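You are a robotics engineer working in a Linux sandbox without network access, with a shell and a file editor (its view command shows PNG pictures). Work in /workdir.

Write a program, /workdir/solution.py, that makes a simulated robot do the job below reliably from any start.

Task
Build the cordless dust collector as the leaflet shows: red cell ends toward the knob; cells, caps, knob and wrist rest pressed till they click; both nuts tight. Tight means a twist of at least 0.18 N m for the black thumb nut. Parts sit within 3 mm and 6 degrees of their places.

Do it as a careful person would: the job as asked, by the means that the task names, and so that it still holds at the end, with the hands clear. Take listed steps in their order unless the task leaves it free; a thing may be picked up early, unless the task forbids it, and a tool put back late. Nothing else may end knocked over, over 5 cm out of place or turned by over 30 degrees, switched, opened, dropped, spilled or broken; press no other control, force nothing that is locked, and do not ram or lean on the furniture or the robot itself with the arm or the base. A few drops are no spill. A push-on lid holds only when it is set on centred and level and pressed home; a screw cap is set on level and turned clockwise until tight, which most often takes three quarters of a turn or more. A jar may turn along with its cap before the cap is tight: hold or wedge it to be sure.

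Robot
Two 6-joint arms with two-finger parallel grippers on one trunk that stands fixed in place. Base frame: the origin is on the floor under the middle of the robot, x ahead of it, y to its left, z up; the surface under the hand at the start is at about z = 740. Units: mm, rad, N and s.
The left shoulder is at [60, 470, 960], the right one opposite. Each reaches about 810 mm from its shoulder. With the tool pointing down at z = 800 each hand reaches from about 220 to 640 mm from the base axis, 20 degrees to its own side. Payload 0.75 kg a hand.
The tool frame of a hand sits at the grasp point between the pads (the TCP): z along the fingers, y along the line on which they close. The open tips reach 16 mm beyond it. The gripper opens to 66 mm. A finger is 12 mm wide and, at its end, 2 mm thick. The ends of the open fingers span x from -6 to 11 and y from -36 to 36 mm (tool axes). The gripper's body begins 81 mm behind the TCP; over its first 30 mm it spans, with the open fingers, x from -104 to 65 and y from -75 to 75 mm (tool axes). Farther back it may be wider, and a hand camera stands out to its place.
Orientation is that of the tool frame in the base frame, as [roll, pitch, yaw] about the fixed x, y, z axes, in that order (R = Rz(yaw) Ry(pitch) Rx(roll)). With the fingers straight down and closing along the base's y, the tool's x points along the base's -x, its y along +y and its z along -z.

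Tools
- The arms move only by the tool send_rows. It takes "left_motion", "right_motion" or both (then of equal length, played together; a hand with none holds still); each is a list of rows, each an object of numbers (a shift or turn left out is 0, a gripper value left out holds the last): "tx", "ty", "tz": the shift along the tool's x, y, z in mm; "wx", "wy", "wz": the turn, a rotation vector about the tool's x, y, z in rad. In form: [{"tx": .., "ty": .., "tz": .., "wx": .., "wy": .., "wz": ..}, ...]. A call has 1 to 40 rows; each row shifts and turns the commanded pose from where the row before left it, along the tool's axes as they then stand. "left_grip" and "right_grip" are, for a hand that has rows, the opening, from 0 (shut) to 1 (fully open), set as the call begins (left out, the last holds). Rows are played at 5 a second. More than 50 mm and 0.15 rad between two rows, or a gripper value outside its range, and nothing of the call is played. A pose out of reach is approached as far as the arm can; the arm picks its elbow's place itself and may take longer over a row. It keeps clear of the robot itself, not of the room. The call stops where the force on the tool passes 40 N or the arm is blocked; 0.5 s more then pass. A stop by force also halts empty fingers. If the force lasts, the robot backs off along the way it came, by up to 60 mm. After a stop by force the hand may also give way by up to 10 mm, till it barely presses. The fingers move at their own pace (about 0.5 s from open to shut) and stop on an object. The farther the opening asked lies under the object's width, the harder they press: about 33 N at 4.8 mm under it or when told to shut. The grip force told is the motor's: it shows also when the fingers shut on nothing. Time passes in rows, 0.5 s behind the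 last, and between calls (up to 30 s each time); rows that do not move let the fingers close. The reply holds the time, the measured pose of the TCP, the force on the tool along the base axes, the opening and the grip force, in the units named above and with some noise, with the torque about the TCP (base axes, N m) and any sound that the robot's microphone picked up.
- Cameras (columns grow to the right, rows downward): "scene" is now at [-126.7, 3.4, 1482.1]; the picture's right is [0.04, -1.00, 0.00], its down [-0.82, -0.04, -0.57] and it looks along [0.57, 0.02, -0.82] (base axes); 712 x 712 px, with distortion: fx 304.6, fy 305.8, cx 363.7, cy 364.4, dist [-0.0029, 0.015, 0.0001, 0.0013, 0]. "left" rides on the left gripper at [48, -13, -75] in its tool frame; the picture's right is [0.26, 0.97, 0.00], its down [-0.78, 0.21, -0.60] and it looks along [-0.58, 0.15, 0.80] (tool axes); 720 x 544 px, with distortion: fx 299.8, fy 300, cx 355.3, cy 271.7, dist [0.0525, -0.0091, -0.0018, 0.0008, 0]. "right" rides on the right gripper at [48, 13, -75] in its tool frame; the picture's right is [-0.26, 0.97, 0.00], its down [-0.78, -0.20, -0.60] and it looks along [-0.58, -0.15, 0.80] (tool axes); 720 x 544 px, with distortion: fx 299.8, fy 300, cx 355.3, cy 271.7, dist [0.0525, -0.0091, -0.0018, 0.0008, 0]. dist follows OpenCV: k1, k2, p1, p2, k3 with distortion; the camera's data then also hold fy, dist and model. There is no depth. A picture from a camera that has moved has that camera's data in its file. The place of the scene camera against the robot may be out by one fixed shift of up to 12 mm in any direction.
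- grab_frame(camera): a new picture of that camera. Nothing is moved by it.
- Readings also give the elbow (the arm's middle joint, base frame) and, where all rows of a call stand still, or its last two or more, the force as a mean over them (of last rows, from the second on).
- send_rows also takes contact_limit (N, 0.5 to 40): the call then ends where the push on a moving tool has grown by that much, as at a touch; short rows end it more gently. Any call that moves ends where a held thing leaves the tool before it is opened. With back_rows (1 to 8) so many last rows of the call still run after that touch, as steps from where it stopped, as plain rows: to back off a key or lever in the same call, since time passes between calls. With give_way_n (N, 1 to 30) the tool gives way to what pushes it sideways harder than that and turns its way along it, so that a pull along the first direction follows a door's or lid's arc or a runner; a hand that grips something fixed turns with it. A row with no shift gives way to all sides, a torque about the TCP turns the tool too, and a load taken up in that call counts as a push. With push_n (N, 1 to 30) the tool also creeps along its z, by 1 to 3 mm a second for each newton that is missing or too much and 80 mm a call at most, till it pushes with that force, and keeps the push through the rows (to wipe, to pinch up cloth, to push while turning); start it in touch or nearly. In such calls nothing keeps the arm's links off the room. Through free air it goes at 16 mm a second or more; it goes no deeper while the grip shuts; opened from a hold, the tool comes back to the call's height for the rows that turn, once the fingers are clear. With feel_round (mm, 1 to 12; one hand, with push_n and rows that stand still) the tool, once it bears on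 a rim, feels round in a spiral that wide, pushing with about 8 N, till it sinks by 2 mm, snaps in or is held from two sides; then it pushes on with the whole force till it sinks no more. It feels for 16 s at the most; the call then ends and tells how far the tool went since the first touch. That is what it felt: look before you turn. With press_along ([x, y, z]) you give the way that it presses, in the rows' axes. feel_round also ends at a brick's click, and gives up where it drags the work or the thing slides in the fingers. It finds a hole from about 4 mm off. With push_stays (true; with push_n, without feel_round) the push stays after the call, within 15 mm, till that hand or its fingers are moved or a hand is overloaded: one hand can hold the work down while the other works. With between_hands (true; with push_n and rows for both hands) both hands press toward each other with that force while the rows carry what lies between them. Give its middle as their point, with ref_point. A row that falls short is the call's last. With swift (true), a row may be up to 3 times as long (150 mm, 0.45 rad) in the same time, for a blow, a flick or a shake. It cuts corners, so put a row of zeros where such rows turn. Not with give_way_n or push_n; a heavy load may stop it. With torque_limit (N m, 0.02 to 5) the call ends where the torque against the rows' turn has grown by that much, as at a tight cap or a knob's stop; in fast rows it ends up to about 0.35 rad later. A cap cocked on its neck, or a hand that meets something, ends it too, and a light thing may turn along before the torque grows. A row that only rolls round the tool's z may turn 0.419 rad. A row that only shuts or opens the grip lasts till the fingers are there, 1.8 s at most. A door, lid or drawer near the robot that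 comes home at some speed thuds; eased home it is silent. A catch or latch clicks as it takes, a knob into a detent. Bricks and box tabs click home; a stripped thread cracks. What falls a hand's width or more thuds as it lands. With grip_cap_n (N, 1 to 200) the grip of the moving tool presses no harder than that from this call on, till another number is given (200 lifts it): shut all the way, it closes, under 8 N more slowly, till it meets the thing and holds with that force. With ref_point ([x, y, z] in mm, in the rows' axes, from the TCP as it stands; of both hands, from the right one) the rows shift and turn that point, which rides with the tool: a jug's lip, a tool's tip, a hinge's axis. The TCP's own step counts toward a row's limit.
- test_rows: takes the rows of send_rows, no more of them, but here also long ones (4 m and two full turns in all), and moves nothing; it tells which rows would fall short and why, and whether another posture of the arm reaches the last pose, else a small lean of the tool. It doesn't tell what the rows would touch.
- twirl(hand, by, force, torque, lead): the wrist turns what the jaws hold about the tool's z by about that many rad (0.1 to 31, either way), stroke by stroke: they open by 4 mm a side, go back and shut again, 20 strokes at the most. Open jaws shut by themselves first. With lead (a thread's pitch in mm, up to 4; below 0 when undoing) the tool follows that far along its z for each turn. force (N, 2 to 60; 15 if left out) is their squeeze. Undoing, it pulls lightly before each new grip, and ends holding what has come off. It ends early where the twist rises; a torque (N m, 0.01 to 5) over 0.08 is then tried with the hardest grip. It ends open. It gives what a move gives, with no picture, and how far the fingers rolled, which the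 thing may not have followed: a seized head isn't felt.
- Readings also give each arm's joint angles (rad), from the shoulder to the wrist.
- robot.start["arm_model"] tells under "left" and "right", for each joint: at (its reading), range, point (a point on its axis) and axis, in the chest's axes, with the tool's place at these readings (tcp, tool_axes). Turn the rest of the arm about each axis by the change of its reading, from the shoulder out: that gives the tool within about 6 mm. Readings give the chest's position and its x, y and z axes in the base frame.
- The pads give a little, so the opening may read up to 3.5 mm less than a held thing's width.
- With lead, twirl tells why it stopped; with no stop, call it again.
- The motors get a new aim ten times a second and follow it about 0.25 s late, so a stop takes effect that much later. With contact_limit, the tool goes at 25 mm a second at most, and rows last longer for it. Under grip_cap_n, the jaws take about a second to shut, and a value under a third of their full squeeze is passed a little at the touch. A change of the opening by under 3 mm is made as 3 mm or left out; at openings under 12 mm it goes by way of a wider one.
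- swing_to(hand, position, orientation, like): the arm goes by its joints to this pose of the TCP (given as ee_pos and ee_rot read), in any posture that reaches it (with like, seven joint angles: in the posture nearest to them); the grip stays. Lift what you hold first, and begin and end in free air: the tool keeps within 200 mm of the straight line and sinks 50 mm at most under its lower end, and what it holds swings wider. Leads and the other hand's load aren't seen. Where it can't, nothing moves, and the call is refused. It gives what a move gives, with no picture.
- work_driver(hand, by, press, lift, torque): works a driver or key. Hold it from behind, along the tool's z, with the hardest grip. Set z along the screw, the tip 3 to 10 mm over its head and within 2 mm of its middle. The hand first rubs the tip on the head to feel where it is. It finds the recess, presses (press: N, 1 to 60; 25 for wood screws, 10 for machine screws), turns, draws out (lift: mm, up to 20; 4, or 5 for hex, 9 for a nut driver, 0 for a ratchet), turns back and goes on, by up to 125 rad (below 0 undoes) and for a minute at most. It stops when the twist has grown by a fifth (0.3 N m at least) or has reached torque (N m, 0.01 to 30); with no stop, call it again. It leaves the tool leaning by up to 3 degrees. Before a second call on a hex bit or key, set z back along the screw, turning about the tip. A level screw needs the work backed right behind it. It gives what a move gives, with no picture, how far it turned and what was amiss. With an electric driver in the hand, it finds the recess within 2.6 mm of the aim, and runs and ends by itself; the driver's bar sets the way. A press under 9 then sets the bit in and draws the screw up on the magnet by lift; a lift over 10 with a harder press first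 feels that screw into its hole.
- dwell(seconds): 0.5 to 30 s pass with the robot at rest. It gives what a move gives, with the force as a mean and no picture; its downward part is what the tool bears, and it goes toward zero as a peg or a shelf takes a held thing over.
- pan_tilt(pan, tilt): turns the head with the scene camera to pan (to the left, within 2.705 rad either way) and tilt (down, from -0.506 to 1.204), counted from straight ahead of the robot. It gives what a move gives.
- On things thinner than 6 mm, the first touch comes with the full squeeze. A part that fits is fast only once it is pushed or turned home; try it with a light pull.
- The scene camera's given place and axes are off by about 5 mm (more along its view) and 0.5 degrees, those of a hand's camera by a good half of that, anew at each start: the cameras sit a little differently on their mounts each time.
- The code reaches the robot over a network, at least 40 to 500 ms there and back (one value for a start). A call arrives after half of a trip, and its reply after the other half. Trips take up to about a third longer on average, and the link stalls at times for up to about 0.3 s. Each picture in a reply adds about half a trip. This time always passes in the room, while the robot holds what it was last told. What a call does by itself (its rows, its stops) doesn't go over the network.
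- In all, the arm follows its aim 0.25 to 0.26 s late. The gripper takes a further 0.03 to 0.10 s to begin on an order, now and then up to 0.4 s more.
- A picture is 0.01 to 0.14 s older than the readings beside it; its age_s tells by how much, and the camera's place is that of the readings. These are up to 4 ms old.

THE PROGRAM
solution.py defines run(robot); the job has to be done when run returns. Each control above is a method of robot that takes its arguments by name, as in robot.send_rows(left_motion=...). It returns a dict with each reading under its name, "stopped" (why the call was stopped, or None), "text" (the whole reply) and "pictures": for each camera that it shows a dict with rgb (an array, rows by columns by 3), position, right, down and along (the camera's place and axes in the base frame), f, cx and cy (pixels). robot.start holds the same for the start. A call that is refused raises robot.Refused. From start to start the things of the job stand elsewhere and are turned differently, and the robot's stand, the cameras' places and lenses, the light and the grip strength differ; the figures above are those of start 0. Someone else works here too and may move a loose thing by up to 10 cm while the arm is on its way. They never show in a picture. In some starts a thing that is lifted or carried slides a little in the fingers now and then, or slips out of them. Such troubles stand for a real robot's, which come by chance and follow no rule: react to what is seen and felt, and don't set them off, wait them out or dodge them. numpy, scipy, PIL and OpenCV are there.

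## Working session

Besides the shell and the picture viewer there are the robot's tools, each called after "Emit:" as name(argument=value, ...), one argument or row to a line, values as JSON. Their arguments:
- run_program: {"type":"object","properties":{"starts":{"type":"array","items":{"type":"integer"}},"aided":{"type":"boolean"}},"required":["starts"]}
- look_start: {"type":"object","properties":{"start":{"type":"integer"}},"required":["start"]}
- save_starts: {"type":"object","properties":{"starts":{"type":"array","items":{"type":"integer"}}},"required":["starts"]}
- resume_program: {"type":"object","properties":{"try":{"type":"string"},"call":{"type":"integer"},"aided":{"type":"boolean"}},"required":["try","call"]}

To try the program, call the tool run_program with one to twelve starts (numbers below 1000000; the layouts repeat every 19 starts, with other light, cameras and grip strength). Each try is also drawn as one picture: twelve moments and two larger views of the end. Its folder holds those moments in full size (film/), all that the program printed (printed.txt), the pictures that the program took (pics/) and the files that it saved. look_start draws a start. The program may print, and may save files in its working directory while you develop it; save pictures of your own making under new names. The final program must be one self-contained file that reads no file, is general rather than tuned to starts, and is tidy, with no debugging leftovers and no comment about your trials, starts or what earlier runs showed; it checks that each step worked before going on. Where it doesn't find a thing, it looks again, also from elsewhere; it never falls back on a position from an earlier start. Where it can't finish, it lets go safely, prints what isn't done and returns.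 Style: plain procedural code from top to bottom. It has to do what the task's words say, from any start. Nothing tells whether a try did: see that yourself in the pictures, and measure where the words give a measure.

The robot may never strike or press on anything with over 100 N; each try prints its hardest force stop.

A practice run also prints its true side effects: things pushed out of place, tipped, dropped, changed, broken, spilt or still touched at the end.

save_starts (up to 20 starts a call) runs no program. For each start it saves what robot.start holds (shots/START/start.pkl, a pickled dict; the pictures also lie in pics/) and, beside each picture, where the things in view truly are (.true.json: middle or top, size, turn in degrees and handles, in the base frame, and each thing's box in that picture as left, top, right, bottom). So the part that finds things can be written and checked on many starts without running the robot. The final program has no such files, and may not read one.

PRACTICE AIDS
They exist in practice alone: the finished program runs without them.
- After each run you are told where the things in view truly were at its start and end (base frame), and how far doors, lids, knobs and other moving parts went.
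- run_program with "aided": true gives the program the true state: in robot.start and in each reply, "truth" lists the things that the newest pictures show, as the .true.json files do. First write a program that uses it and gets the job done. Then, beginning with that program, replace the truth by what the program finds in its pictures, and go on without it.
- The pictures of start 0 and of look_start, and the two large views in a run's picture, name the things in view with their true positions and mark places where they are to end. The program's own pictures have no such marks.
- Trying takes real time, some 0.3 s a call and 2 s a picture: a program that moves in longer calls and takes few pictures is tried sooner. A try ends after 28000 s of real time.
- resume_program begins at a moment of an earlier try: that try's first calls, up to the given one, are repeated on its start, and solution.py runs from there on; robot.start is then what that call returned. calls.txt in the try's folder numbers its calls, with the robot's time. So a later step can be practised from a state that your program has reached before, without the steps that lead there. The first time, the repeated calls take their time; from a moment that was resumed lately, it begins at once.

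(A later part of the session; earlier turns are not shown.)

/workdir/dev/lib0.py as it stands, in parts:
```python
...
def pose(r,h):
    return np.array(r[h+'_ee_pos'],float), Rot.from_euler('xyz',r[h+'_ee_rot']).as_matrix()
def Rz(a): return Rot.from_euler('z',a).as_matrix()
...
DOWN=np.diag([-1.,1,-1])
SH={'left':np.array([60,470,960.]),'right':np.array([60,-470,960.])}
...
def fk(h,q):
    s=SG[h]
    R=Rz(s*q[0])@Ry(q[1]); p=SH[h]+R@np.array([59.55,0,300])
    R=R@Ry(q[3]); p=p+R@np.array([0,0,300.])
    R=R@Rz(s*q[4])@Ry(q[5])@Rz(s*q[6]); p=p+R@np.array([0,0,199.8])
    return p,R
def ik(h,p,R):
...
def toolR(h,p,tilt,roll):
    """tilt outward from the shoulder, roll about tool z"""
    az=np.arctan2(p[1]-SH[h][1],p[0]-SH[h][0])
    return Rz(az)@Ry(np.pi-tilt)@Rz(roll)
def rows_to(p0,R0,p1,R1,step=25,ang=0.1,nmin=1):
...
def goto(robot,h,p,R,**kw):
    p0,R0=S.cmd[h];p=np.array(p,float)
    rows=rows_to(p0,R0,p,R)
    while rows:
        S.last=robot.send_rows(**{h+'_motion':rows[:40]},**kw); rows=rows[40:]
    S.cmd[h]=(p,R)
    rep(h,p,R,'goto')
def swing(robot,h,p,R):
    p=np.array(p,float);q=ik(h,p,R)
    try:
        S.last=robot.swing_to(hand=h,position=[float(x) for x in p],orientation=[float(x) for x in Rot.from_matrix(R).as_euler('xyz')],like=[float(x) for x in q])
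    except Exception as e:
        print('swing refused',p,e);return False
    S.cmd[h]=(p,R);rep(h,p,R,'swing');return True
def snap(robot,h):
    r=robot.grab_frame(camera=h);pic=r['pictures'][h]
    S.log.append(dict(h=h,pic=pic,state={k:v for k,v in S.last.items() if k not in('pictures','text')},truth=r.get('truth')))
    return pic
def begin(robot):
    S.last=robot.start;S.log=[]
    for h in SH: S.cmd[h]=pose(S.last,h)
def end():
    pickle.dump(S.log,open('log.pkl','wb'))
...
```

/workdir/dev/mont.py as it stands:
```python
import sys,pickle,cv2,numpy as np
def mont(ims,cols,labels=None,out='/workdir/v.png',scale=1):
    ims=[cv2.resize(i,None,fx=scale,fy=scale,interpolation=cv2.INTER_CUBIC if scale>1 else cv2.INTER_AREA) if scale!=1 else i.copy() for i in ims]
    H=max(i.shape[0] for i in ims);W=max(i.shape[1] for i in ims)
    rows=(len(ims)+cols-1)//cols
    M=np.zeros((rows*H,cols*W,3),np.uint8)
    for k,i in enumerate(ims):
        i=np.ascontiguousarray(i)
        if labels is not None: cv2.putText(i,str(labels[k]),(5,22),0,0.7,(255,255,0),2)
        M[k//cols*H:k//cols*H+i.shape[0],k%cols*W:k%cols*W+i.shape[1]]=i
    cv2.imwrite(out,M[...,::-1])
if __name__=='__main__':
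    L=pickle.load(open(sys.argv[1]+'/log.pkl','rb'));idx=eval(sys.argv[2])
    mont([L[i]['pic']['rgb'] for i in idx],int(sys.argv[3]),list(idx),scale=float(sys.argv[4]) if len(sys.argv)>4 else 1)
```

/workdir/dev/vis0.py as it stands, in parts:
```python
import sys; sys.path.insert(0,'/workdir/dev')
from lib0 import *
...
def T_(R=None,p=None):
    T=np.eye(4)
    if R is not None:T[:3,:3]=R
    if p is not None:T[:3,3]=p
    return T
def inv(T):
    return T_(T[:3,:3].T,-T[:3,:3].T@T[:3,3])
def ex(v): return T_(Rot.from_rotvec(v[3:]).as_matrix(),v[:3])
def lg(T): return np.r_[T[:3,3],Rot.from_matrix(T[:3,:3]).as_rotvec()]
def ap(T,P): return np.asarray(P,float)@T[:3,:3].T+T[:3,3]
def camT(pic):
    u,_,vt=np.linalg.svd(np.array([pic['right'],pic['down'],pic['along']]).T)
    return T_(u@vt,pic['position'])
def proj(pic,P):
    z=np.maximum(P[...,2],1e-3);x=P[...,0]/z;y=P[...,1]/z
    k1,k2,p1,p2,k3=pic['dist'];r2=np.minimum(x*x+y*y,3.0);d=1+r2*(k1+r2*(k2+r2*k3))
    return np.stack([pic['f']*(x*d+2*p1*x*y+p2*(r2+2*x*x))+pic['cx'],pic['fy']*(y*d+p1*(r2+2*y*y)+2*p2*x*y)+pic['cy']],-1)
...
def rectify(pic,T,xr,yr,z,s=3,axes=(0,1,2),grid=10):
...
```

View /workdir/v.png

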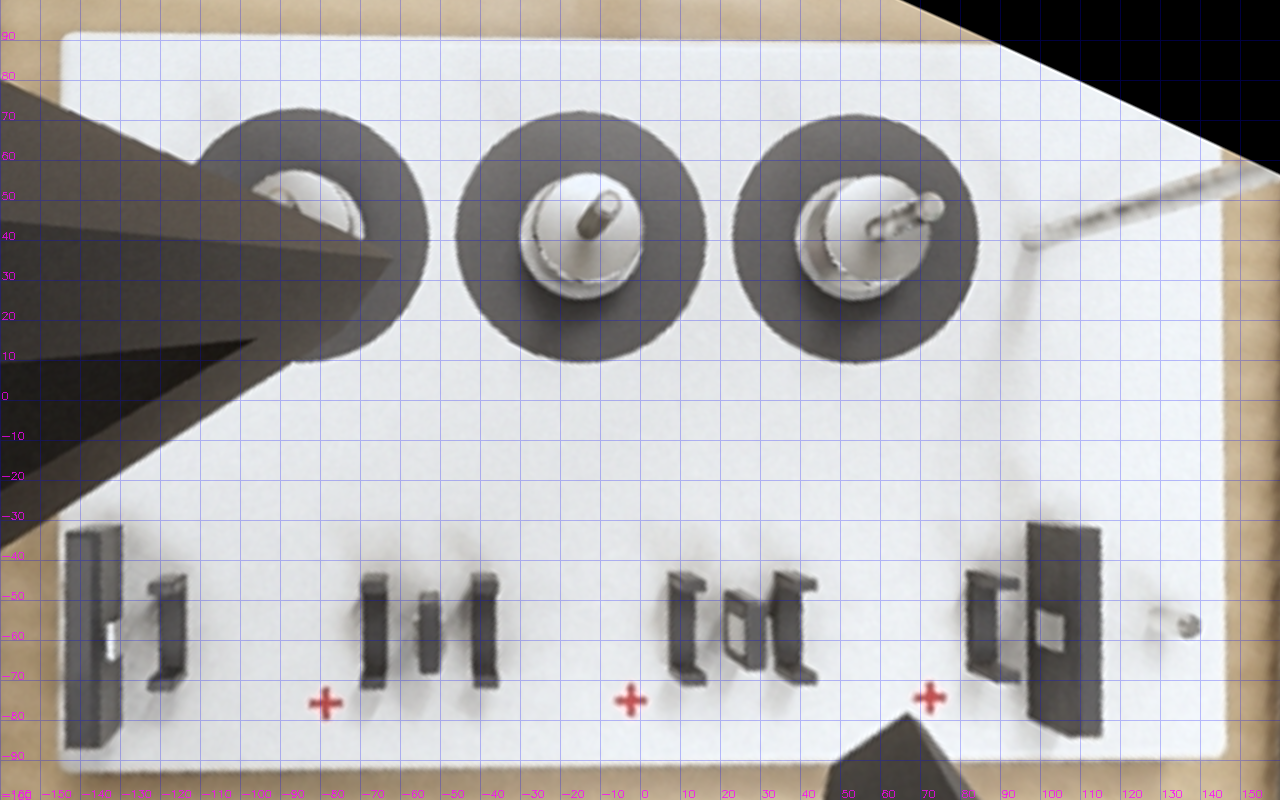

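```bash
cd /workdir; cat > dev/trk0.py <<'EOF'
import sys; sys.path.insert(0,'/workdir/dev')
from vis0 import *
COL=dict(white=(235,235,238),dark=(70,68,68),red=(200,50,50),steel=(170,168,165),wood=(220,190,145),orange=(225,130,50),green=(110,190,125),mint=(165,215,195),pink=(235,195,205),blue=(70,125,190),tray=(160,175,195),beige=(200,190,170),hole=(15,15,15),grey=(175,172,168))
NAMES=list(COL);RGB=np.array([COL[n] for n in NAMES],float)
def box(x0,x1,y0,y1,z0,z1,c): return [0,(x0+x1)/2,(y0+y1)/2,(z0+z1)/2,abs(x1-x0)/2,abs(y1-y0)/2,abs(z1-z0)/2,NAMES.index(c)]
def cyl(x,y,r,z0,z1,c): return [1,x,y,(z0+z1)/2,r,r,abs(z1-z0)/2,NAMES.index(c)]
def cast(S,o,d):
    O=(o-S[:,1:4])/S[:,4:7];D=d[:,None,:]/S[:,4:7];D=np.where(abs(D)<1e-9,1e-9,D)
    a=(-1-O)/D;b=(1-O)/D;lo=np.minimum(a,b);hi=np.maximum(a,b)
    A=D[...,0]**2+D[...,1]**2;Bq=(O[:,0]*D[...,0]+O[:,1]*D[...,1])/A;disc=Bq*Bq-(O[:,0]**2+O[:,1]**2-1)/A
    sq=np.sqrt(np.maximum(disc,0));rd=S[:,0]>0
    t0=np.maximum(np.where(rd,-Bq-sq,lo[...,:2].max(-1)),lo[...,2]);t1=np.minimum(np.where(rd,-Bq+sq,hi[...,:2].min(-1)),hi[...,2])
    t=np.where((t0<t1)&(t0>0),t0,np.inf);j=t.argmin(1);tt=t[np.arange(len(j)),j]
    return tt,np.where(np.isfinite(tt),j,-1)
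def outline(S,o,gap=3.):
    """silhouette samples: prim index, unit coords, tangent, outward"""
    I=[];U=[];Tn=[];N=[]
    for i,s in enumerate(S):
        c,h=s[1:4],s[4:7];e=(o-c)/h
        if s[0]:
            n=int(np.clip(2*np.pi*h[0]/gap,12,70));t=(np.arange(n)+.5)*2*np.pi/n;r=np.c_[np.cos(t),np.sin(t),0*t];side=r@e>1
            for z in(-1,1):
                k=side!=(e[2]*z>1);U.append(r[k]+[0,0,z]);Tn.append(np.cross([0,0,1],r[k]));N.append(r[k]+[0,0,z]);I+=[i]*k.sum()
            d=np.hypot(*e[:2]);n=int(2*h[2]/gap)
            if d>1 and n:
                for sg in(-1,1):
                    t=np.arctan2(e[1],e[0])+sg*np.arccos(1/d);r=np.array([np.cos(t),np.sin(t),0])
                    U.append(r+np.outer((np.arange(n)+.5)*2/n-1,[0,0,1]));Tn.append(np.tile([0,0,1.],(n,1)));N.append(np.tile(r,(n,1)));I+=[i]*n
        else:
            for a in range(3):
                b,c_=(a+1)%3,(a+2)%3;n=min(int(2*h[a]/gap+0.4),40)
                for sb in(-1,1):
                    for sc in(-1,1):
                        if n and (e[b]*sb>1)!=(e[c_]*sc>1):
                            u=np.zeros((n,3));u[:,b]=sb;u[:,c_]=sc;N.append(u.copy());u[:,a]=((np.arange(n)+.5)*2/n-1)*(1-min(.5,.7/h[a]));U.append(u);Tn.append(np.tile(np.eye(3)[a],(n,1)));I+=[i]*n
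    return np.array(I),np.vstack(U),np.vstack(Tn),np.vstack(N)
def samples(pic,T,S,use,mask,back='wood',gap=3.):
    o=T[:3,3];I,U,Tn,N=outline(S,o,gap);P=S[I,1:4]+S[I,4:7]*U
    C=ap(inv(T),P);uv=proj(pic,C)
    ok=use[I]&(C[:,2]>25)&(uv[:,0]>3)&(uv[:,0]<716)&(uv[:,1]>3)&(uv[:,1]<540)&(np.hypot(C[:,0],C[:,1])<1.7*C[:,2])
    ok[ok]&=mask[uv[ok,1].astype(int),uv[ok,0].astype(int)]==0
    I,U,Tn,N,P,C,uv=[a[ok] for a in(I,U,Tn,N,P,C,uv)]
    m=np.cross(P-o,Tn);m/=np.linalg.norm(m,axis=1)[:,None];m*=np.sign((m*N).sum(1))[:,None]
    px=C[:,2:]/300
    ti,ji=cast(S,o,P-m*px*0.1-o);t2,j2=cast(S,o,P-m*px*1.5-o);to,jo=cast(S,o,P+m*px*1.5-o)
    ci=S[j2,7].astype(int);co=np.where(jo<0,NAMES.index(back),S[jo,7].astype(int))
    ok=(ji==I)&(ci!=co)&(ci==S[I,7])&(j2>=0)
    t=proj(pic,ap(inv(T),P+0.1*Tn))-uv;n=np.c_[-t[:,1],t[:,0]];n/=np.linalg.norm(n,axis=1)[:,None]
    n*=np.sign((n*(proj(pic,ap(inv(T),P+0.1*m))-uv)).sum(1))[:,None]
    return dict(I=I[ok],U=U[ok],P=P[ok],uv=uv[ok],n=n[ok],ci=ci[ok],co=co[ok])
W=np.array([[.33,.34,.33],[1.2,-1.2,0],[.7,.7,-1.4]])
def search(pic,s,w,thr=0.3):
    if 'feat' not in pic: pic['feat']=cv2.GaussianBlur(pic['rgb'].astype(np.float32),(0,0),0.6)@W.T.astype(np.float32)
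    st=0.5;k=np.arange(-w-1,w+1.01,st);X=(s['uv'][:,None]+s['n'][:,None]*k[None,:,None]).astype(np.float32)
    v=cv2.remap(pic['feat'],X[...,0],X[...,1],cv2.INTER_CUBIC,borderMode=cv2.BORDER_REPLICATE)
    e=(RGB[s['co']]-RGB[s['ci']])@W.T;e/=(e*e).sum(1)[:,None];v=(v*e[:,None]).sum(2);d=v[:,4:]-v[:,:-4];k=k[2:-2]
    j=(np.minimum(d,0.7)*np.exp(-0.5*(k/(1.5*w))**2)).argmax(1);i=np.arange(len(j))
    for _ in range(3):
        j=np.clip(j,1,len(k)-2);j=j+(d[i,j+1]>d[i,j])*1-((d[i,j-1]>d[i,j])&(d[i,j+1]<=d[i,j]))*1
    ok=(d[i,j]>thr)&(j>0)&(j<len(k)-1);j=np.clip(j,1,len(k)-2)
    a,b,c=d[i,j-1],d[i,j],d[i,j+1];off=k[j]+st*np.clip(0.5*(a-c)/(a-2*b+c-1e-9),-1,1)
    s['q']=s['uv']+s['n']*off[:,None];s['ok']=ok;s['off']=off;s['d']=d;s['k']=k
    return s
def fit(pic,T,S,use,mask,ws=(20,12,8,5,3,3),back='wood',prior=(10,0.05)):
    T0=T.copy()
    for w in ws:
        s=search(pic,samples(pic,T,S,use,mask,back),w);k=s['ok']
        def f(v):
            Tn=T@ex(v);d=lg(inv(T0)@Tn)
            return np.r_[((proj(pic,ap(inv(Tn),s['P'][k]))-s['q'][k])*s['n'][k]).sum(1),d[:3]/prior[0]*w/6,d[3:]/prior[1]*w/6]
        r=least_squares(f,np.zeros(6),loss='cauchy',f_scale=w/5,x_scale=[1,1,1,.005,.005,.005],max_nfev=12);T=T@ex(r.x)
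    return T,(abs(r.fun[:-6])<1).sum()/len(k),len(k),np.median(abs(r.fun[:-6]))
def coarse(pic,T,S,use,mask,rng=45,back='wood'):
    s=samples(pic,T,S,use,mask*0,back,gap=6);search(pic,s,1)
    F=cv2.GaussianBlur(pic['feat'],(0,0),2.0);e=(RGB[s['co']]-RGB[s['ci']])@W.T;e/=(e*e).sum(1)[:,None]
    C=ap(inv(T),s['P']);best=(-1,)
    a=np.arange(-rng,rng+1,5)/300
    for rz in(-.06,-.03,0,.03,.06):
        V=np.array([[x,y,rz] for x in a for y in a]);R=Rot.from_rotvec(V).as_matrix()
        uv=proj(pic,np.einsum('nj,kji->kni',C,R)).astype(np.float32);n=s['n'].astype(np.float32)*3
        d=((cv2.remap(F,uv+n,None,cv2.INTER_LINEAR,borderMode=cv2.BORDER_REPLICATE)-cv2.remap(F,uv-n,None,cv2.INTER_LINEAR,borderMode=cv2.BORDER_REPLICATE))*e).sum(2)
        d*=cv2.remap(mask,uv,None,cv2.INTER_NEAREST,borderValue=1)==0
        sc=np.clip(d,0,.5).mean(1);j=sc.argmax()
        if sc[j]>best[0]: best=(sc[j],V[j])
    return T@ex(np.r_[0,0,0,best[1]])
def draw(pic,T,S,use,mask,sc=2,back='wood'):
    s=samples(pic,T,S,use,mask,back,gap=1.5);im=cv2.resize(pic['rgb'],None,fx=sc,fy=sc,interpolation=cv2.INTER_CUBIC)
    for u in s['uv']: cv2.circle(im,tuple(np.round((u+.5)*sc-.5).astype(int)),1,(0,255,0),-1)
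    return im
def fmask(L,h):
    ims=np.array([l['pic']['rgb'].max(2) for l in L if l['h']==h])
    m=(np.percentile(ims,85,axis=0)<135).astype(np.uint8)
    return cv2.dilate(cv2.morphologyEx(m,cv2.MORPH_OPEN,np.ones((5,5))),np.ones((7,7)))
EOF
cat > dev/ba0.py <<'EOF'
from trk0 import *
L=pickle.load(open('/workdir/runs/004_start0/log.pkl','rb'))
B=T_(Rz(np.radians(-88)),[431,62,760]);FM=fmask(L,'left')
G=dict(cx=-15,cy=40,pitch=69,r=31,px=-2.5,py=-75,pp=75,a=4,b=1,th=20,y=-56,kx=-15,kp=75,kd=24,kw=3,ko=13.5,ki=10.5,kh=15,kb=4,wx=-15,wd=118,wt=3.5,ww=25,wh=24,sw=2.5,sy=9,sh=18,hx=145,hy=90,mr=15,mh=3,mr2=13,mh2=14,sr=3,sh2=42,stx=112,str=3,sth=87)
def model(g):
    S=[box(-g['hx'],g['hx'],-g['hy'],g['hy'],-g['th'],0,'white')];y=g['y']
    for k in(-1,0,1):
        x=g['cx']+k*g['pitch'];S+=[cyl(x,g['cy'],g['r'],0,.1,'dark'),cyl(x,g['cy'],g['mr'],0,g['mh'],'steel'),cyl(x,g['cy'],g['mr2'],0,g['mh2'],'steel'),cyl(x,g['cy'],g['sr'],0,g['sh2'],'steel')]
        x=g['px']+k*g['pp'];a,b=g['a'],g['b'];S+=[box(x-a,x+a,g['py']-b,g['py']+b,0,.1,'red'),box(x-b,x+b,g['py']-a,g['py']+a,0,.1,'red')]
        for s in(-1,1):
            x=g['kx']+k*g['kp']+s*g['kd'];w=g['kw']
            S+=[box(x-w,x+w,y-g['ko'],y+g['ko'],0,g['kb'],'dark'),box(x-w,x+w,y+g['ki'],y+g['ko'],0,g['kh'],'dark'),box(x-w,x+w,y-g['ko'],y-g['ki'],0,g['kh'],'dark')]
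    for s in(-1,1):
        x=g['wx']+s*g['wd'];S+=[box(x-g['wt'],x+g['wt'],y-g['ww'],y+g['ww'],0,g['wh'],'dark')]
        x=g['kx']+s*g['kp']/2;S+=[box(x-g['sw'],x+g['sw'],y-g['sy'],y+g['sy'],0,g['sh'],'dark')]
        S+=[cyl(g['cx']+s*g['stx'],g['cy'],g['str'],0,g['sth'],'steel')]
    return np.array(S,float)
if __name__=='__main__':
    S=model(G);use=S[:,7]!=NAMES.index('steel')
    Ts={}
    for i in list(range(15))+[19]:
        pic=L[i]['pic'];T0=inv(B)@camT(pic)
        T=coarse(pic,T0,S,use,FM);T,fr,n,md=fit(pic,T,S,use,FM);Ts[i]=T
        d=lg(inv(T0)@T);print(i,d[:3].round(1),np.degrees(d[3:]).round(1),round(fr,2),n,round(md,2))
    pickle.dump(Ts,open('/workdir/dev/Ts0.pkl','wb'))
EOF
cd dev; time python3 ba0.py
```

```text
0 [8.8 1.4 3.2] [ 0.4 -3.4  2.5] 0.62 698 0.45
1 [12.5 -2.4  1.5] [-0.3 -4.4  2.2] 0.6 682 0.54
2 [ 3.  11.2  3. ] [ 2.4 -2.2  2.7] 0.56 630 0.58
3 [ -7.6 -11.7  -0.5] [-3.3 -1.2  2.8] 0.6 560 0.56
4 [-9.   1.7  3.4] [-0.9  0.7  3.3] 0.65 554 0.35
5 [6.8 0.2 3.2] [-0.1 -2.9  2.6] 0.64 519 0.45
6 [ 7.  -2.8  2.7] [-0.5 -2.6  2.8] 0.59 457 0.45
7 [10.7 12.   7.2] [ 4.5 -4.6  2.6] 0.4 352 0.53
8 [8.2 0.8 4.6] [ 0.4 -3.1  2.7] 0.46 366 0.38
9 [16.6  1.8 10.9] [ 0.9 -6.4  2.8] 0.42 212 0.57
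10 [-1.6  9.9  3.2] [ 2.3 -1.8  2.8] 0.48 531 0.73
11 [-3.6 -7.7  0.3] [-2.2 -2.   2.4] 0.58 397 0.37
12 [-7.4  3.8  0.1] [0.3 0.  3.9] 0.51 441 0.47
13 [-10.6   0.7   7.6] [ 0.  -0.4  4.2] 0.5 276 0.35
14 [-8.1  1.5  4.8] [-0.3 -0.3  3.4] 0.66 205 0.37
19 [-3.   2.8 -0.8] [ 1.7 -1.2  3. ] 0.68 529 0.24
real	0m4.733s
user	0m4.652s
sys	0m0.261s
```

```bash
cd /workdir/dev; cat > ba.py <<'EOF'
from trk0 import *
from scipy.sparse import lil_matrix
def ba(model,G,fixed,pics,Ts,masks,usef,ws=(6,4,3,2,2),back='wood',freeT=True):
    keys=[k for k in G if k not in fixed];G=dict(G);idx=list(Ts)
    for w in ws:
        S=model(G);use=usef(S)
        sm={i:search(pics[i],samples(pics[i],Ts[i],S,use,masks[i],back),w) for i in idx}
        def res(S,i,T):
            s=sm[i];k=s['ok'];P=S[s['I'][k],1:4]+S[s['I'][k],4:7]*s['U'][k]
            return ((proj(pics[i],ap(inv(T),P))-s['q'][k])*s['n'][k]).sum(1)
        for it in range(6):
            S=model(G);r=[res(S,i,Ts[i]) for i in idx];off=np.r_[0,np.cumsum([len(x) for x in r])];r0=np.concatenate(r)
            J=np.zeros((len(r0),len(keys)+6*len(idx)))
            for a,k in enumerate(keys):
                S2=model({**G,k:G[k]+.01});J[:,a]=(np.concatenate([res(S2,i,Ts[i]) for i in idx])-r0)/.01
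            if freeT:
              for b,i in enumerate(idx):
                for c in range(6):
                    v=np.zeros(6);v[c]=.01 if c<3 else 1e-4
                    J[off[b]:off[b+1],len(keys)+6*b+c]=(res(S,i,Ts[i]@ex(v))-r[b])/.01
            wt=1/(1+(r0/(w/5))**2);H=J.T@(J*wt[:,None])+np.eye(J.shape[1])*.3;x=-np.linalg.solve(H,J.T@(wt*r0))
            for a,k in enumerate(keys):G[k]+=x[a]
            for b,i in enumerate(idx):Ts[i]=Ts[i]@ex(x[len(keys)+6*b:][:6]*[1,1,1,.01,.01,.01])
        print(w,len(r0),np.median(abs(r0)).round(3),(abs(r0)<1).mean().round(3))
    sd=np.sqrt(np.diag(np.linalg.inv(H)))*.5
    print(', '.join(f'{k}={G[k]:.2f}({sd[a]:.2f})' for a,k in enumerate(keys)))
    return G,Ts
EOF
cat > ba1.py <<'EOF'
from ba0 import *
from ba import ba
Ts=pickle.load(open('Ts0.pkl','rb'));pics={i:L[i]['pic'] for i in Ts};masks={i:FM for i in Ts}
st=['mr','mh','mr2','mh2','sr','sh2','stx','str','sth']
G,Ts=ba(model,G,['hx','cy']+st,pics,Ts,masks,lambda S:S[:,7]!=NAMES.index('steel'),ws=(8,6,5,4,3,2,2))
pickle.dump((G,Ts),open('Ts1.pkl','wb'))
for i in Ts:
    d=lg(inv(inv(B)@camT(pics[i]))@Ts[i]);print(i,d[:3].round(1),np.degrees(d[3:]).round(1))
S=model(G);mont([draw(pics[i],Ts[i],S,S[:,0]>-1,FM)[:750,400:1440] for i in (7,14)],1)
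EOF
time python3 ba1.py
```

```text
8 6562 0.232 0.921
6 6607 0.206 0.941
5 6631 0.198 0.944
4 6539 0.184 0.949
3 6522 0.173 0.954
2 6375 0.154 0.966
2 6332 0.148 0.969
cx=-17.92(0.03), pitch=68.82(0.02), r=31.14(0.01), px=-5.85(0.04), py=-74.19(0.03), pp=74.81(0.03), a=4.01(0.03), b=1.02(0.02), th=23.68(0.38), y=-55.05(0.02), kx=-17.98(0.03), kp=74.84(0.02), kd=24.28(0.01), kw=2.89(0.01), ko=12.30(0.01), ki=9.67(0.02), kh=13.21(0.05), kb=3.65(0.05), wx=-17.98(0.03), wd=115.53(0.03), wt=3.84(0.02), ww=24.41(0.03), wh=16.74(0.07), sw=2.33(0.02), sy=7.65(0.03), sh=17.66(0.09), hy=89.50(0.03)
0 [4.3 2.9 3. ] [ 0.4 -3.   2.5]
1 [4.9 0.9 2. ] [ 0.  -3.2  2.4]
2 [-3.1  4.6  3. ] [ 1.5 -1.2  3.1]
3 [-1.  -5.2  0.3] [-2.4 -2.2  2.3]
4 [-6.6 -0.7  2.2] [-1.1  0.7  3.4]
5 [4.3 2.2 3.3] [ 0.3 -3.   2.7]
6 [5.7 0.2 3. ] [-0.1 -2.9  2.8]
7 [3.9 2.9 4. ] [ 0.4 -3.   2.7]
8 [5.2 2.3 4.8] [ 0.3 -3.   2.8]
9 [6.4 1.3 5.7] [-0.  -2.6  3.1]
10 [-2.4  3.9  4.4] [ 1.3 -1.5  3.2]
11 [-1.  -5.5  1.4] [-2.2 -2.2  2.4]
12 [-4.6 -1.2  2.7] [-0.9 -0.2  3.7]
13 [-7.  -1.8  4. ] [-1.  -1.   3.7]
14 [-5.8 -0.9  3.3] [-0.9 -0.3  3.7]
19 [-2.8  1.3 -0. ] [ 1.6 -1.3  3. ]
real	0m4.740s
user	0m7.379s
sys	0m0.128s
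```

View /workdir/v.png

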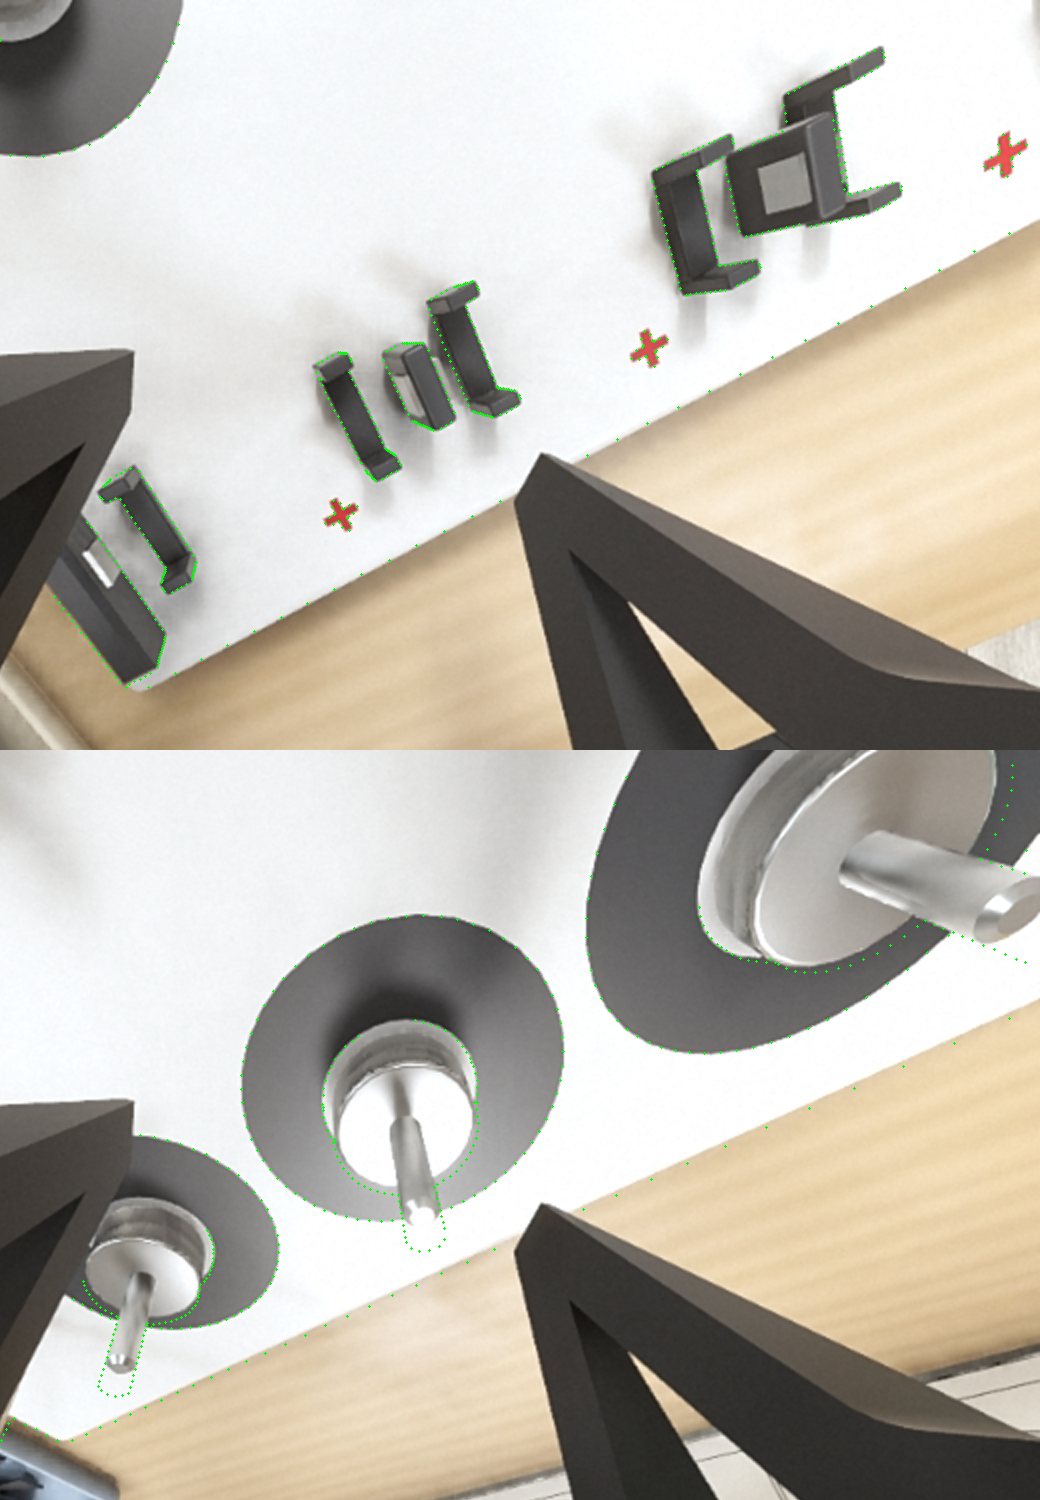

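```bash
cd /workdir/dev; cat > ba2.py <<'EOF'
from ba0 import *
from ba import ba
G,Ts=pickle.load(open('Ts1.pkl','rb'));pics={i:L[i]['pic'] for i in Ts};masks={i:FM for i in Ts}
G.update(pitch=69,hy=90,cy=41,y=G['y']+1,py=G['py']+1,mh2=12,sh2=38,sth=83)
for i in Ts: Ts[i][1,3]+=1
G,Ts=ba(model,G,['pitch','hy','stx','str','sth','sh2','sr'],pics,Ts,masks,lambda S:(S[:,7]!=NAMES.index('steel'))|(S[:,4]>5),ws=(5,4,3,2,2))
pickle.dump((G,Ts),open('Ts2.pkl','wb'))
ims=[]
# side rectifications through the motor row (plane y=cy)
for i,xr in((12,(-60,110)),(11,(-150,-20)),(3,(-150,110))):
    ims.append(rectify(pics[i],Ts[i],xr,(-5,95),G['cy'],4,axes=(0,2,1),grid=5 if i!=3 else 10))
ims.append(rectify(pics[9],Ts[9],(-75,-35),(-5,30),128,10,axes=(1,2,0),grid=5))
ims.append(rectify(pics[9],Ts[9],(85,150),(-90,-20),0,6,grid=5))
H=400
ims=[np.pad(i,((0,max(0,H-i.shape[0])),(0,0),(0,0)))[:H] for i in ims]
a=np.hstack(ims[:2]);b=np.hstack(ims[2:]);w=max(a.shape[1],b.shape[1])
mont([a,b],1)
EOF
time python3 ba2.py
```

```text
5 7661 0.163 0.946
4 7399 0.176 0.899
3 7359 0.166 0.902
2 6986 0.142 0.948
2 6902 0.136 0.964
cx=-17.91(0.03), cy=40.67(0.02), r=31.23(0.01), px=-5.73(0.04), py=-73.99(0.03), pp=75.07(0.03), a=4.02(0.02), b=1.02(0.02), th=36.84(0.16), y=-54.74(0.02), kx=-17.91(0.03), kp=75.09(0.02), kd=24.36(0.01), kw=2.90(0.01), ko=12.36(0.01), ki=9.73(0.02), kh=13.32(0.05), kb=3.73(0.05), wx=-17.94(0.03), wd=115.89(0.03), wt=3.81(0.02), ww=24.51(0.03), wh=16.89(0.08), sw=2.34(0.02), sy=7.69(0.03), sh=17.86(0.08), hx=145.31(0.04), mr=15.22(0.91), mh=0.05(0.91), mr2=12.92(0.03), mh2=11.67(0.06)
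real	0m4.254s
user	0m6.282s
sys	0m0.232s
```

View /workdir/v.png

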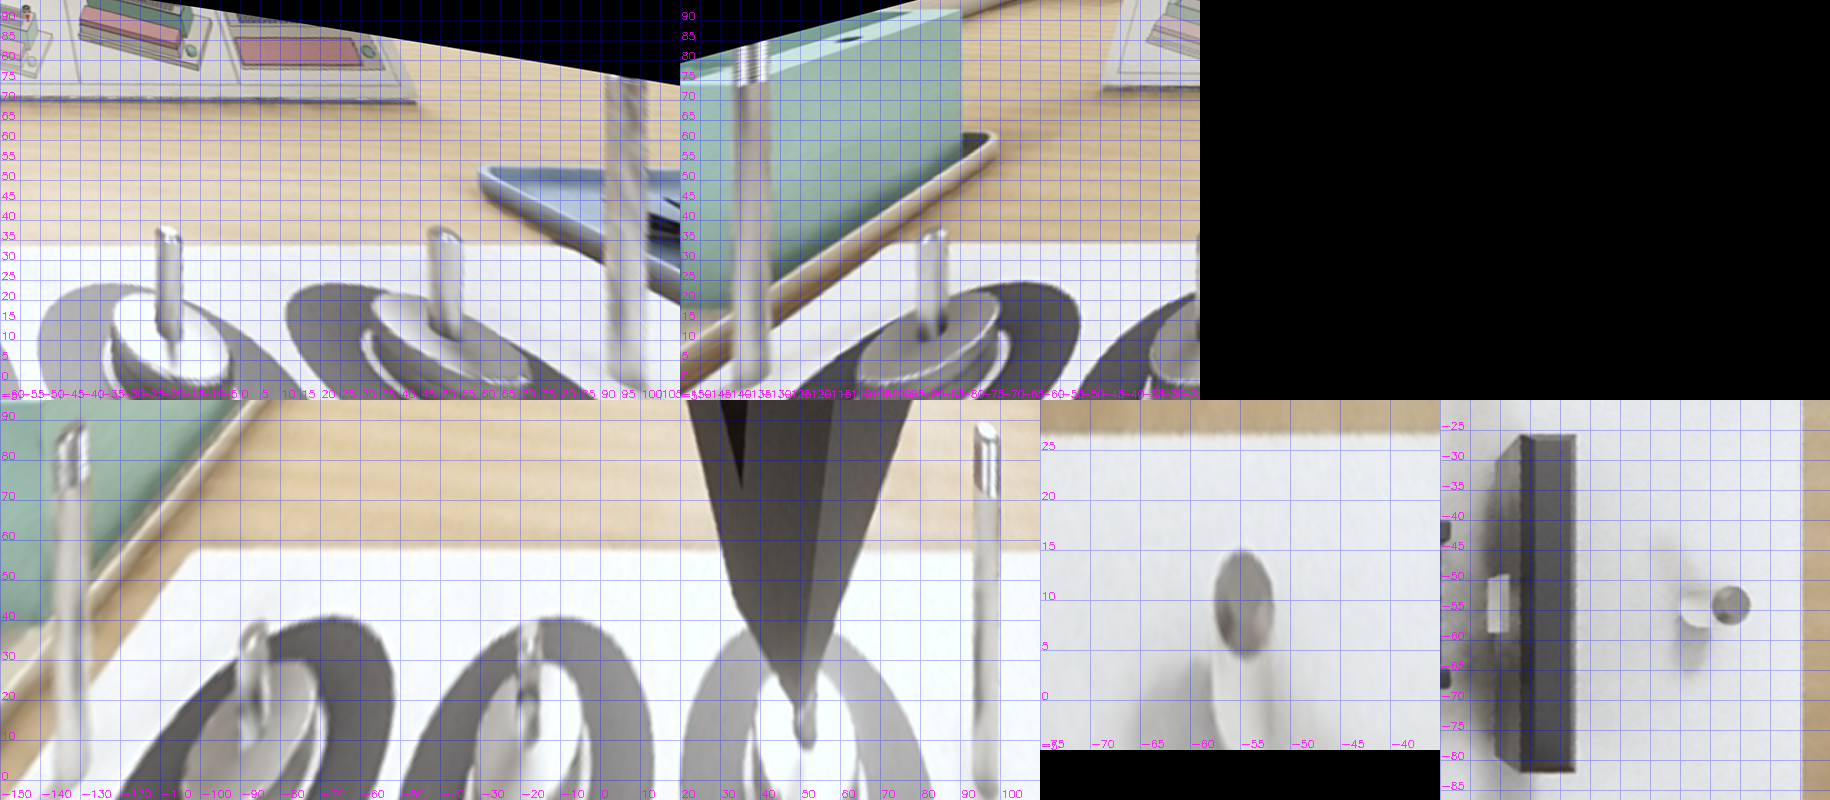

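```bash
cd /workdir/dev; cat > cal0.py <<'EOF'
from ba0 import *
np.set_printoptions(suppress=True,linewidth=160)
G,Ts=pickle.load(open('Ts2.pkl','rb'))
h='left';J=[0,1,3,4,5,6]
def reading(l): 
    return T_(pose(l['state'],h)[1],pose(l['state'],h)[0])
Cs=np.array([lg(inv(reading(L[i]))@camT(L[i]['pic'])) for i in Ts]);print(Cs.mean(0),Cs.std(0))
C0=ex(Cs.mean(0))
def run(mode,verbose=False):
    def f(x):
        Bx=T_(Rz(np.radians(-88)+x[2]/57.3),[431+x[0],62+x[1],760]);r=[]
        for i in Ts:
            q=np.array(L[i]['state'][h+'_joint angles']);q2=q.copy();q2[J]+=x[3:9]/57.3
            p,R=fk(h,q);rad=np.hypot(*(p-SH[h])[:2])
            if mode>=1:
                q2[1]+=x[15]*(rad/500-1)/57.3;q2[3]+=x[16]*(np.sin(q[1]+q[3])-1)/57.3;q2[5]+=x[17]*np.hypot(*R[:2,2])*np.sign(q[5])/57.3
            p,R=fk(h,q2);T=T_(R,p)@C0@ex(x[9:15]*[1,1,1,1/57.3,1/57.3,1/57.3])
            d=lg(inv(Bx@Ts[i]@inv(C0))@T@inv(C0));r.append(np.r_[d[:3],d[3:]*57.3*3])
        return np.r_[np.ravel(r),x[:3]/.3,x[3:9]/5,x[9:12]/3,x[12:15]/.4,x[15:]/5]
    r=least_squares(f,np.zeros(18));e=r.fun[:6*len(Ts)].reshape(-1,6)/[1,1,1,3,3,3]
    print('base',r.x[:3].round(2),'joints',r.x[3:9].round(2),'cam',r.x[9:15].round(2),'sag',r.x[15:].round(2),'rms',e.std(0).round(2))
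    if verbose: print(np.c_[list(Ts),e.round(2)])
run(0);run(1,True)
for i in Ts:
    Bx=T_(Rz(np.radians(-88)),[431,62,760]);T=Bx@Ts[i]@inv(C0);Tr=reading(L[i])
    print(i,np.round(L[i]['state'][h+'_joint angles'],2),(T[:3,3]-Tr[:3,3]).round(1),np.degrees(lg(inv(Tr)@T)[3:]).round(1),np.degrees(ik(h,T[:3,3],T[:3,:3])-L[i]['state'][h+'_joint angles'])[J].round(1))
EOF
python3 cal0.py
```

```text
[ 48.26610776 -12.72730481 -74.4402927   -0.54322628  -0.41855811   1.26262487] [0.31702602 0.33856799 0.27949588 0.00109434 0.00205293 0.0008566 ]
base [ 0.19 -0.16 -0.3 ] joints [ 0.96  0.47 -0.5  -2.73  0.07 -0.81] cam [-4.23  1.    0.5  -0.37 -0.03  0.06] sag [0. 0. 0.] rms [1.09 0.69 0.97 0.09 0.08 0.07]
base [ 0.15 -0.12 -0.26] joints [ 0.97  0.23 -0.64 -2.71  0.23 -0.79] cam [-4.09 -0.01  1.68 -0.34 -0.03  0.06] sag [ 0.58 -1.5  -0.17] rms [0.96 0.66 0.69 0.12 0.1  0.07]
[[ 0.    0.09 -0.2   1.49  0.04 -0.01 -0.02]
 [ 1.    0.98 -1.14  0.78  0.03  0.21 -0.1 ]
 [ 2.    0.6   0.18  0.56 -0.11  0.09  0.03]
 [ 3.   -0.95 -0.01  0.4   0.31  0.16 -0.06]
 [ 4.    0.03  1.1   0.38  0.06 -0.07 -0.14]
 [ 5.   -0.13  1.08  0.06 -0.01 -0.11  0.1 ]
 [ 6.   -0.22  0.95  0.05 -0.09 -0.11  0.07]
 [ 7.   -0.39  0.16  0.72  0.03 -0.09  0.08]
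 [ 8.    1.06 -0.29 -0.73 -0.11 -0.06 -0.05]
 [ 9.   -0.27 -0.78 -0.93 -0.19 -0.12  0.03]
 [10.    0.19  0.22 -0.56  0.05  0.05  0.09]
 [11.   -0.2  -0.28 -0.52  0.16 -0.04  0.01]
 [12.   -0.1  -0.   -1.07 -0.1   0.   -0.01]
 [13.    1.08  0.38 -0.52  0.08  0.11 -0.08]
 [14.    1.29 -1.13 -0.48 -0.05  0.04 -0.04]
 [19.   -2.84  0.14  0.22  0.05  0.15  0.07]]
0 [ 0.8   0.28  0.    1.78  0.    0.59 -2.96] [-1.5  0.5 -0.8] [ 1.  -0.1  3.8] [ 0.5 -0.1  0.1 -2.3  0.2 -1.4]
1 [ 0.82  0.28  0.    1.76 -0.    0.59  2.96] [-0.1  0.  -0.3] [ 1.1 -0.6  3.8] [ 0.6  0.1 -0.2 -2.6  0.5 -1.1]
2 [ 0.75  0.37  0.    1.59 -0.    0.94 -1.56] [-4.  -1.5 -0.5] [-0.1  1.6  3.2] [ 1.2 -0.4  0.7 -2.4 -0.4 -0.5]
3 [0.92 0.44 0.   1.47 0.   1.   1.57] [ 3.5 -4.5  0.6] [-0.3 -2.5  3.1] [ 1.1  1.2 -2.2 -3.4  1.3 -0.2]
4 [0.86 0.56 0.   1.23 0.   1.37 0.  ] [-0.6 -5.7 -0.2] [-2.8 -0.4  2.3] [ 1.6  0.6 -1.  -2.9  0.1 -0.1]
5 [ 0.7   0.5   0.    1.74 -0.    0.48 -2.96] [-1.7  1.  -3. ] [ 0.9 -0.1  3.8] [ 0.4  0.1  0.3 -2.2 -0.1 -1.5]
6 [0.78 0.6  0.   1.65 0.   0.39 2.96] [-0.5 -0.7 -2.6] [ 0.7 -0.5  4. ] [ 0.4  0.4 -0.3 -2.4  0.2 -1.3]
7 [ 0.81  0.42  0.    1.95  0.    0.44 -2.96] [-2.2  1.4 -2.3] [ 0.8 -0.2  4. ] [ 0.5  0.   0.3 -2.2  0.  -1.5]
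8 [ 0.92  0.52  0.    1.78  0.    0.42 -2.96] [-2.4  0.  -3.3] [ 0.9 -0.1  4. ] [ 0.6  0.3  0.3 -2.6 -0.2 -1. ]
9 [ 1.01  0.67  0.    1.61  0.    0.28 -2.97] [-3.3 -2.4 -4.4] [ 0.5 -0.1  4.1] [ 0.7  0.6 -0.3 -3.   0.  -0.5]
10 [ 0.81  0.47  0.    1.75  0.    0.76 -1.58] [-4.6 -1.1 -1.8] [-0.1  1.4  3.5] [ 1.2 -0.2  0.9 -2.3 -0.8 -0.6]
11 [ 0.92  0.64  0.    1.45 -0.    0.89  1.57] [ 3.3 -3.7 -1.1] [-0.3 -2.3  3.3] [ 0.9  1.1 -1.9 -3.1  1.  -0.5]
12 [0.81 0.59 0.   1.55 0.   1.01 0.  ] [-0.6 -5.  -1.9] [-2.4 -0.2  3.1] [ 1.5  0.6 -0.6 -2.7 -0.3 -0.1]
13 [1.   0.75 0.   1.31 0.   0.74 0.  ] [-3.1 -8.5 -1.3] [-1.8 -0.3  3.6] [ 1.5  0.9 -1.4 -3.3  0.1  0.3]
14 [ 0.78  0.81  0.    1.16  0.    1.01 -0.  ] [ 0.2 -6.4 -1.7] [-2.2 -0.3  3.1] [ 1.3  0.9 -1.4 -2.9  0.2 -0.3]
19 [ 0.22  0.27  0.    1.93  0.    0.96 -1.57] [-3.6  2.   0.2] [-0.2  1.8  3.1] [ 0.7 -0.7  1.1 -2.1 -0.5 -1.1]
```

```bash
cd /workdir; cat dev/lib0.py > solution.py; cat >> solution.py <<'EOF'
def qread(h):
    return ik(h,*pose(S.last,h))
def jrows(robot,h,qs,**kw):
    rows=[];p0,R0=S.cmd[h]
    for q in qs:
        p,R=fk(h,q);rows+=rows_to(p0,R0,p,R,50,.15);p0,R0=p,R
    S.last=robot.send_rows(**{h+'_motion':rows},**kw);S.cmd[h]=(p0,R0)
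def show(tag,h,q0):
    print(tag,np.round((qread(h)-q0)[[0,1,3,4,5,6]]*1000,1),np.round(pose(S.last,h)[0]-fk(h,q0)[0],1),S.last[h+'_wrist_force'],S.last['clock'])
def run(robot):
    begin(robot)
    for h,p in(('left',[400,100,900]),('right',[420,-150,900])):
        R=toolR(h,p,0.3,0)
        swing(robot,h,p,R)
    for h in('left','right'):
        for o in(1,.75,.5,.25,0):
            S.last=robot.send_rows(**{h+'_motion':[{}]*3,h+'_grip':o});snap(robot,h);print(o,S.last[h+'_opening'],S.last[h+'_finger_force'])
    swing(robot,'right',[350,-300,950],DOWN)
    h='left';p=np.array([400,100,900.]);R=toolR(h,p,0.3,0);q0=ik(h,p,R)
    goto(robot,h,p+[0,0,30],R);goto(robot,h,p,R);show('arr',h,q0)
    for t in(.5,1,2,5,10):
        S.last=robot.dwell(seconds=t);show('dwell',h,q0)
    e=np.array([1,-1,0,-1,1,-1,1.])
    for k in list(range(2,42,2))+list(range(38,-8,-3)):
        jrows(robot,h,[q0+e*k*.001]);show(f'step {k}',h,q0)
    band=np.array([7,16,0,13,5,9,9])*.001
    for n,a in((6,2),(10,2),(16,2),(10,3)):
      for dz in(30,-30):
        goto(robot,h,p+[0,0,dz],R)
        jrows(robot,h,[q0]+[q0+band*(1+(a-1)*(1-i/n))*(-1)**i for i in range(n)]+[q0]);show(f'dither {n} {a} {dz}',h,q0)
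    end()
EOF
```

```text
(no output)
```

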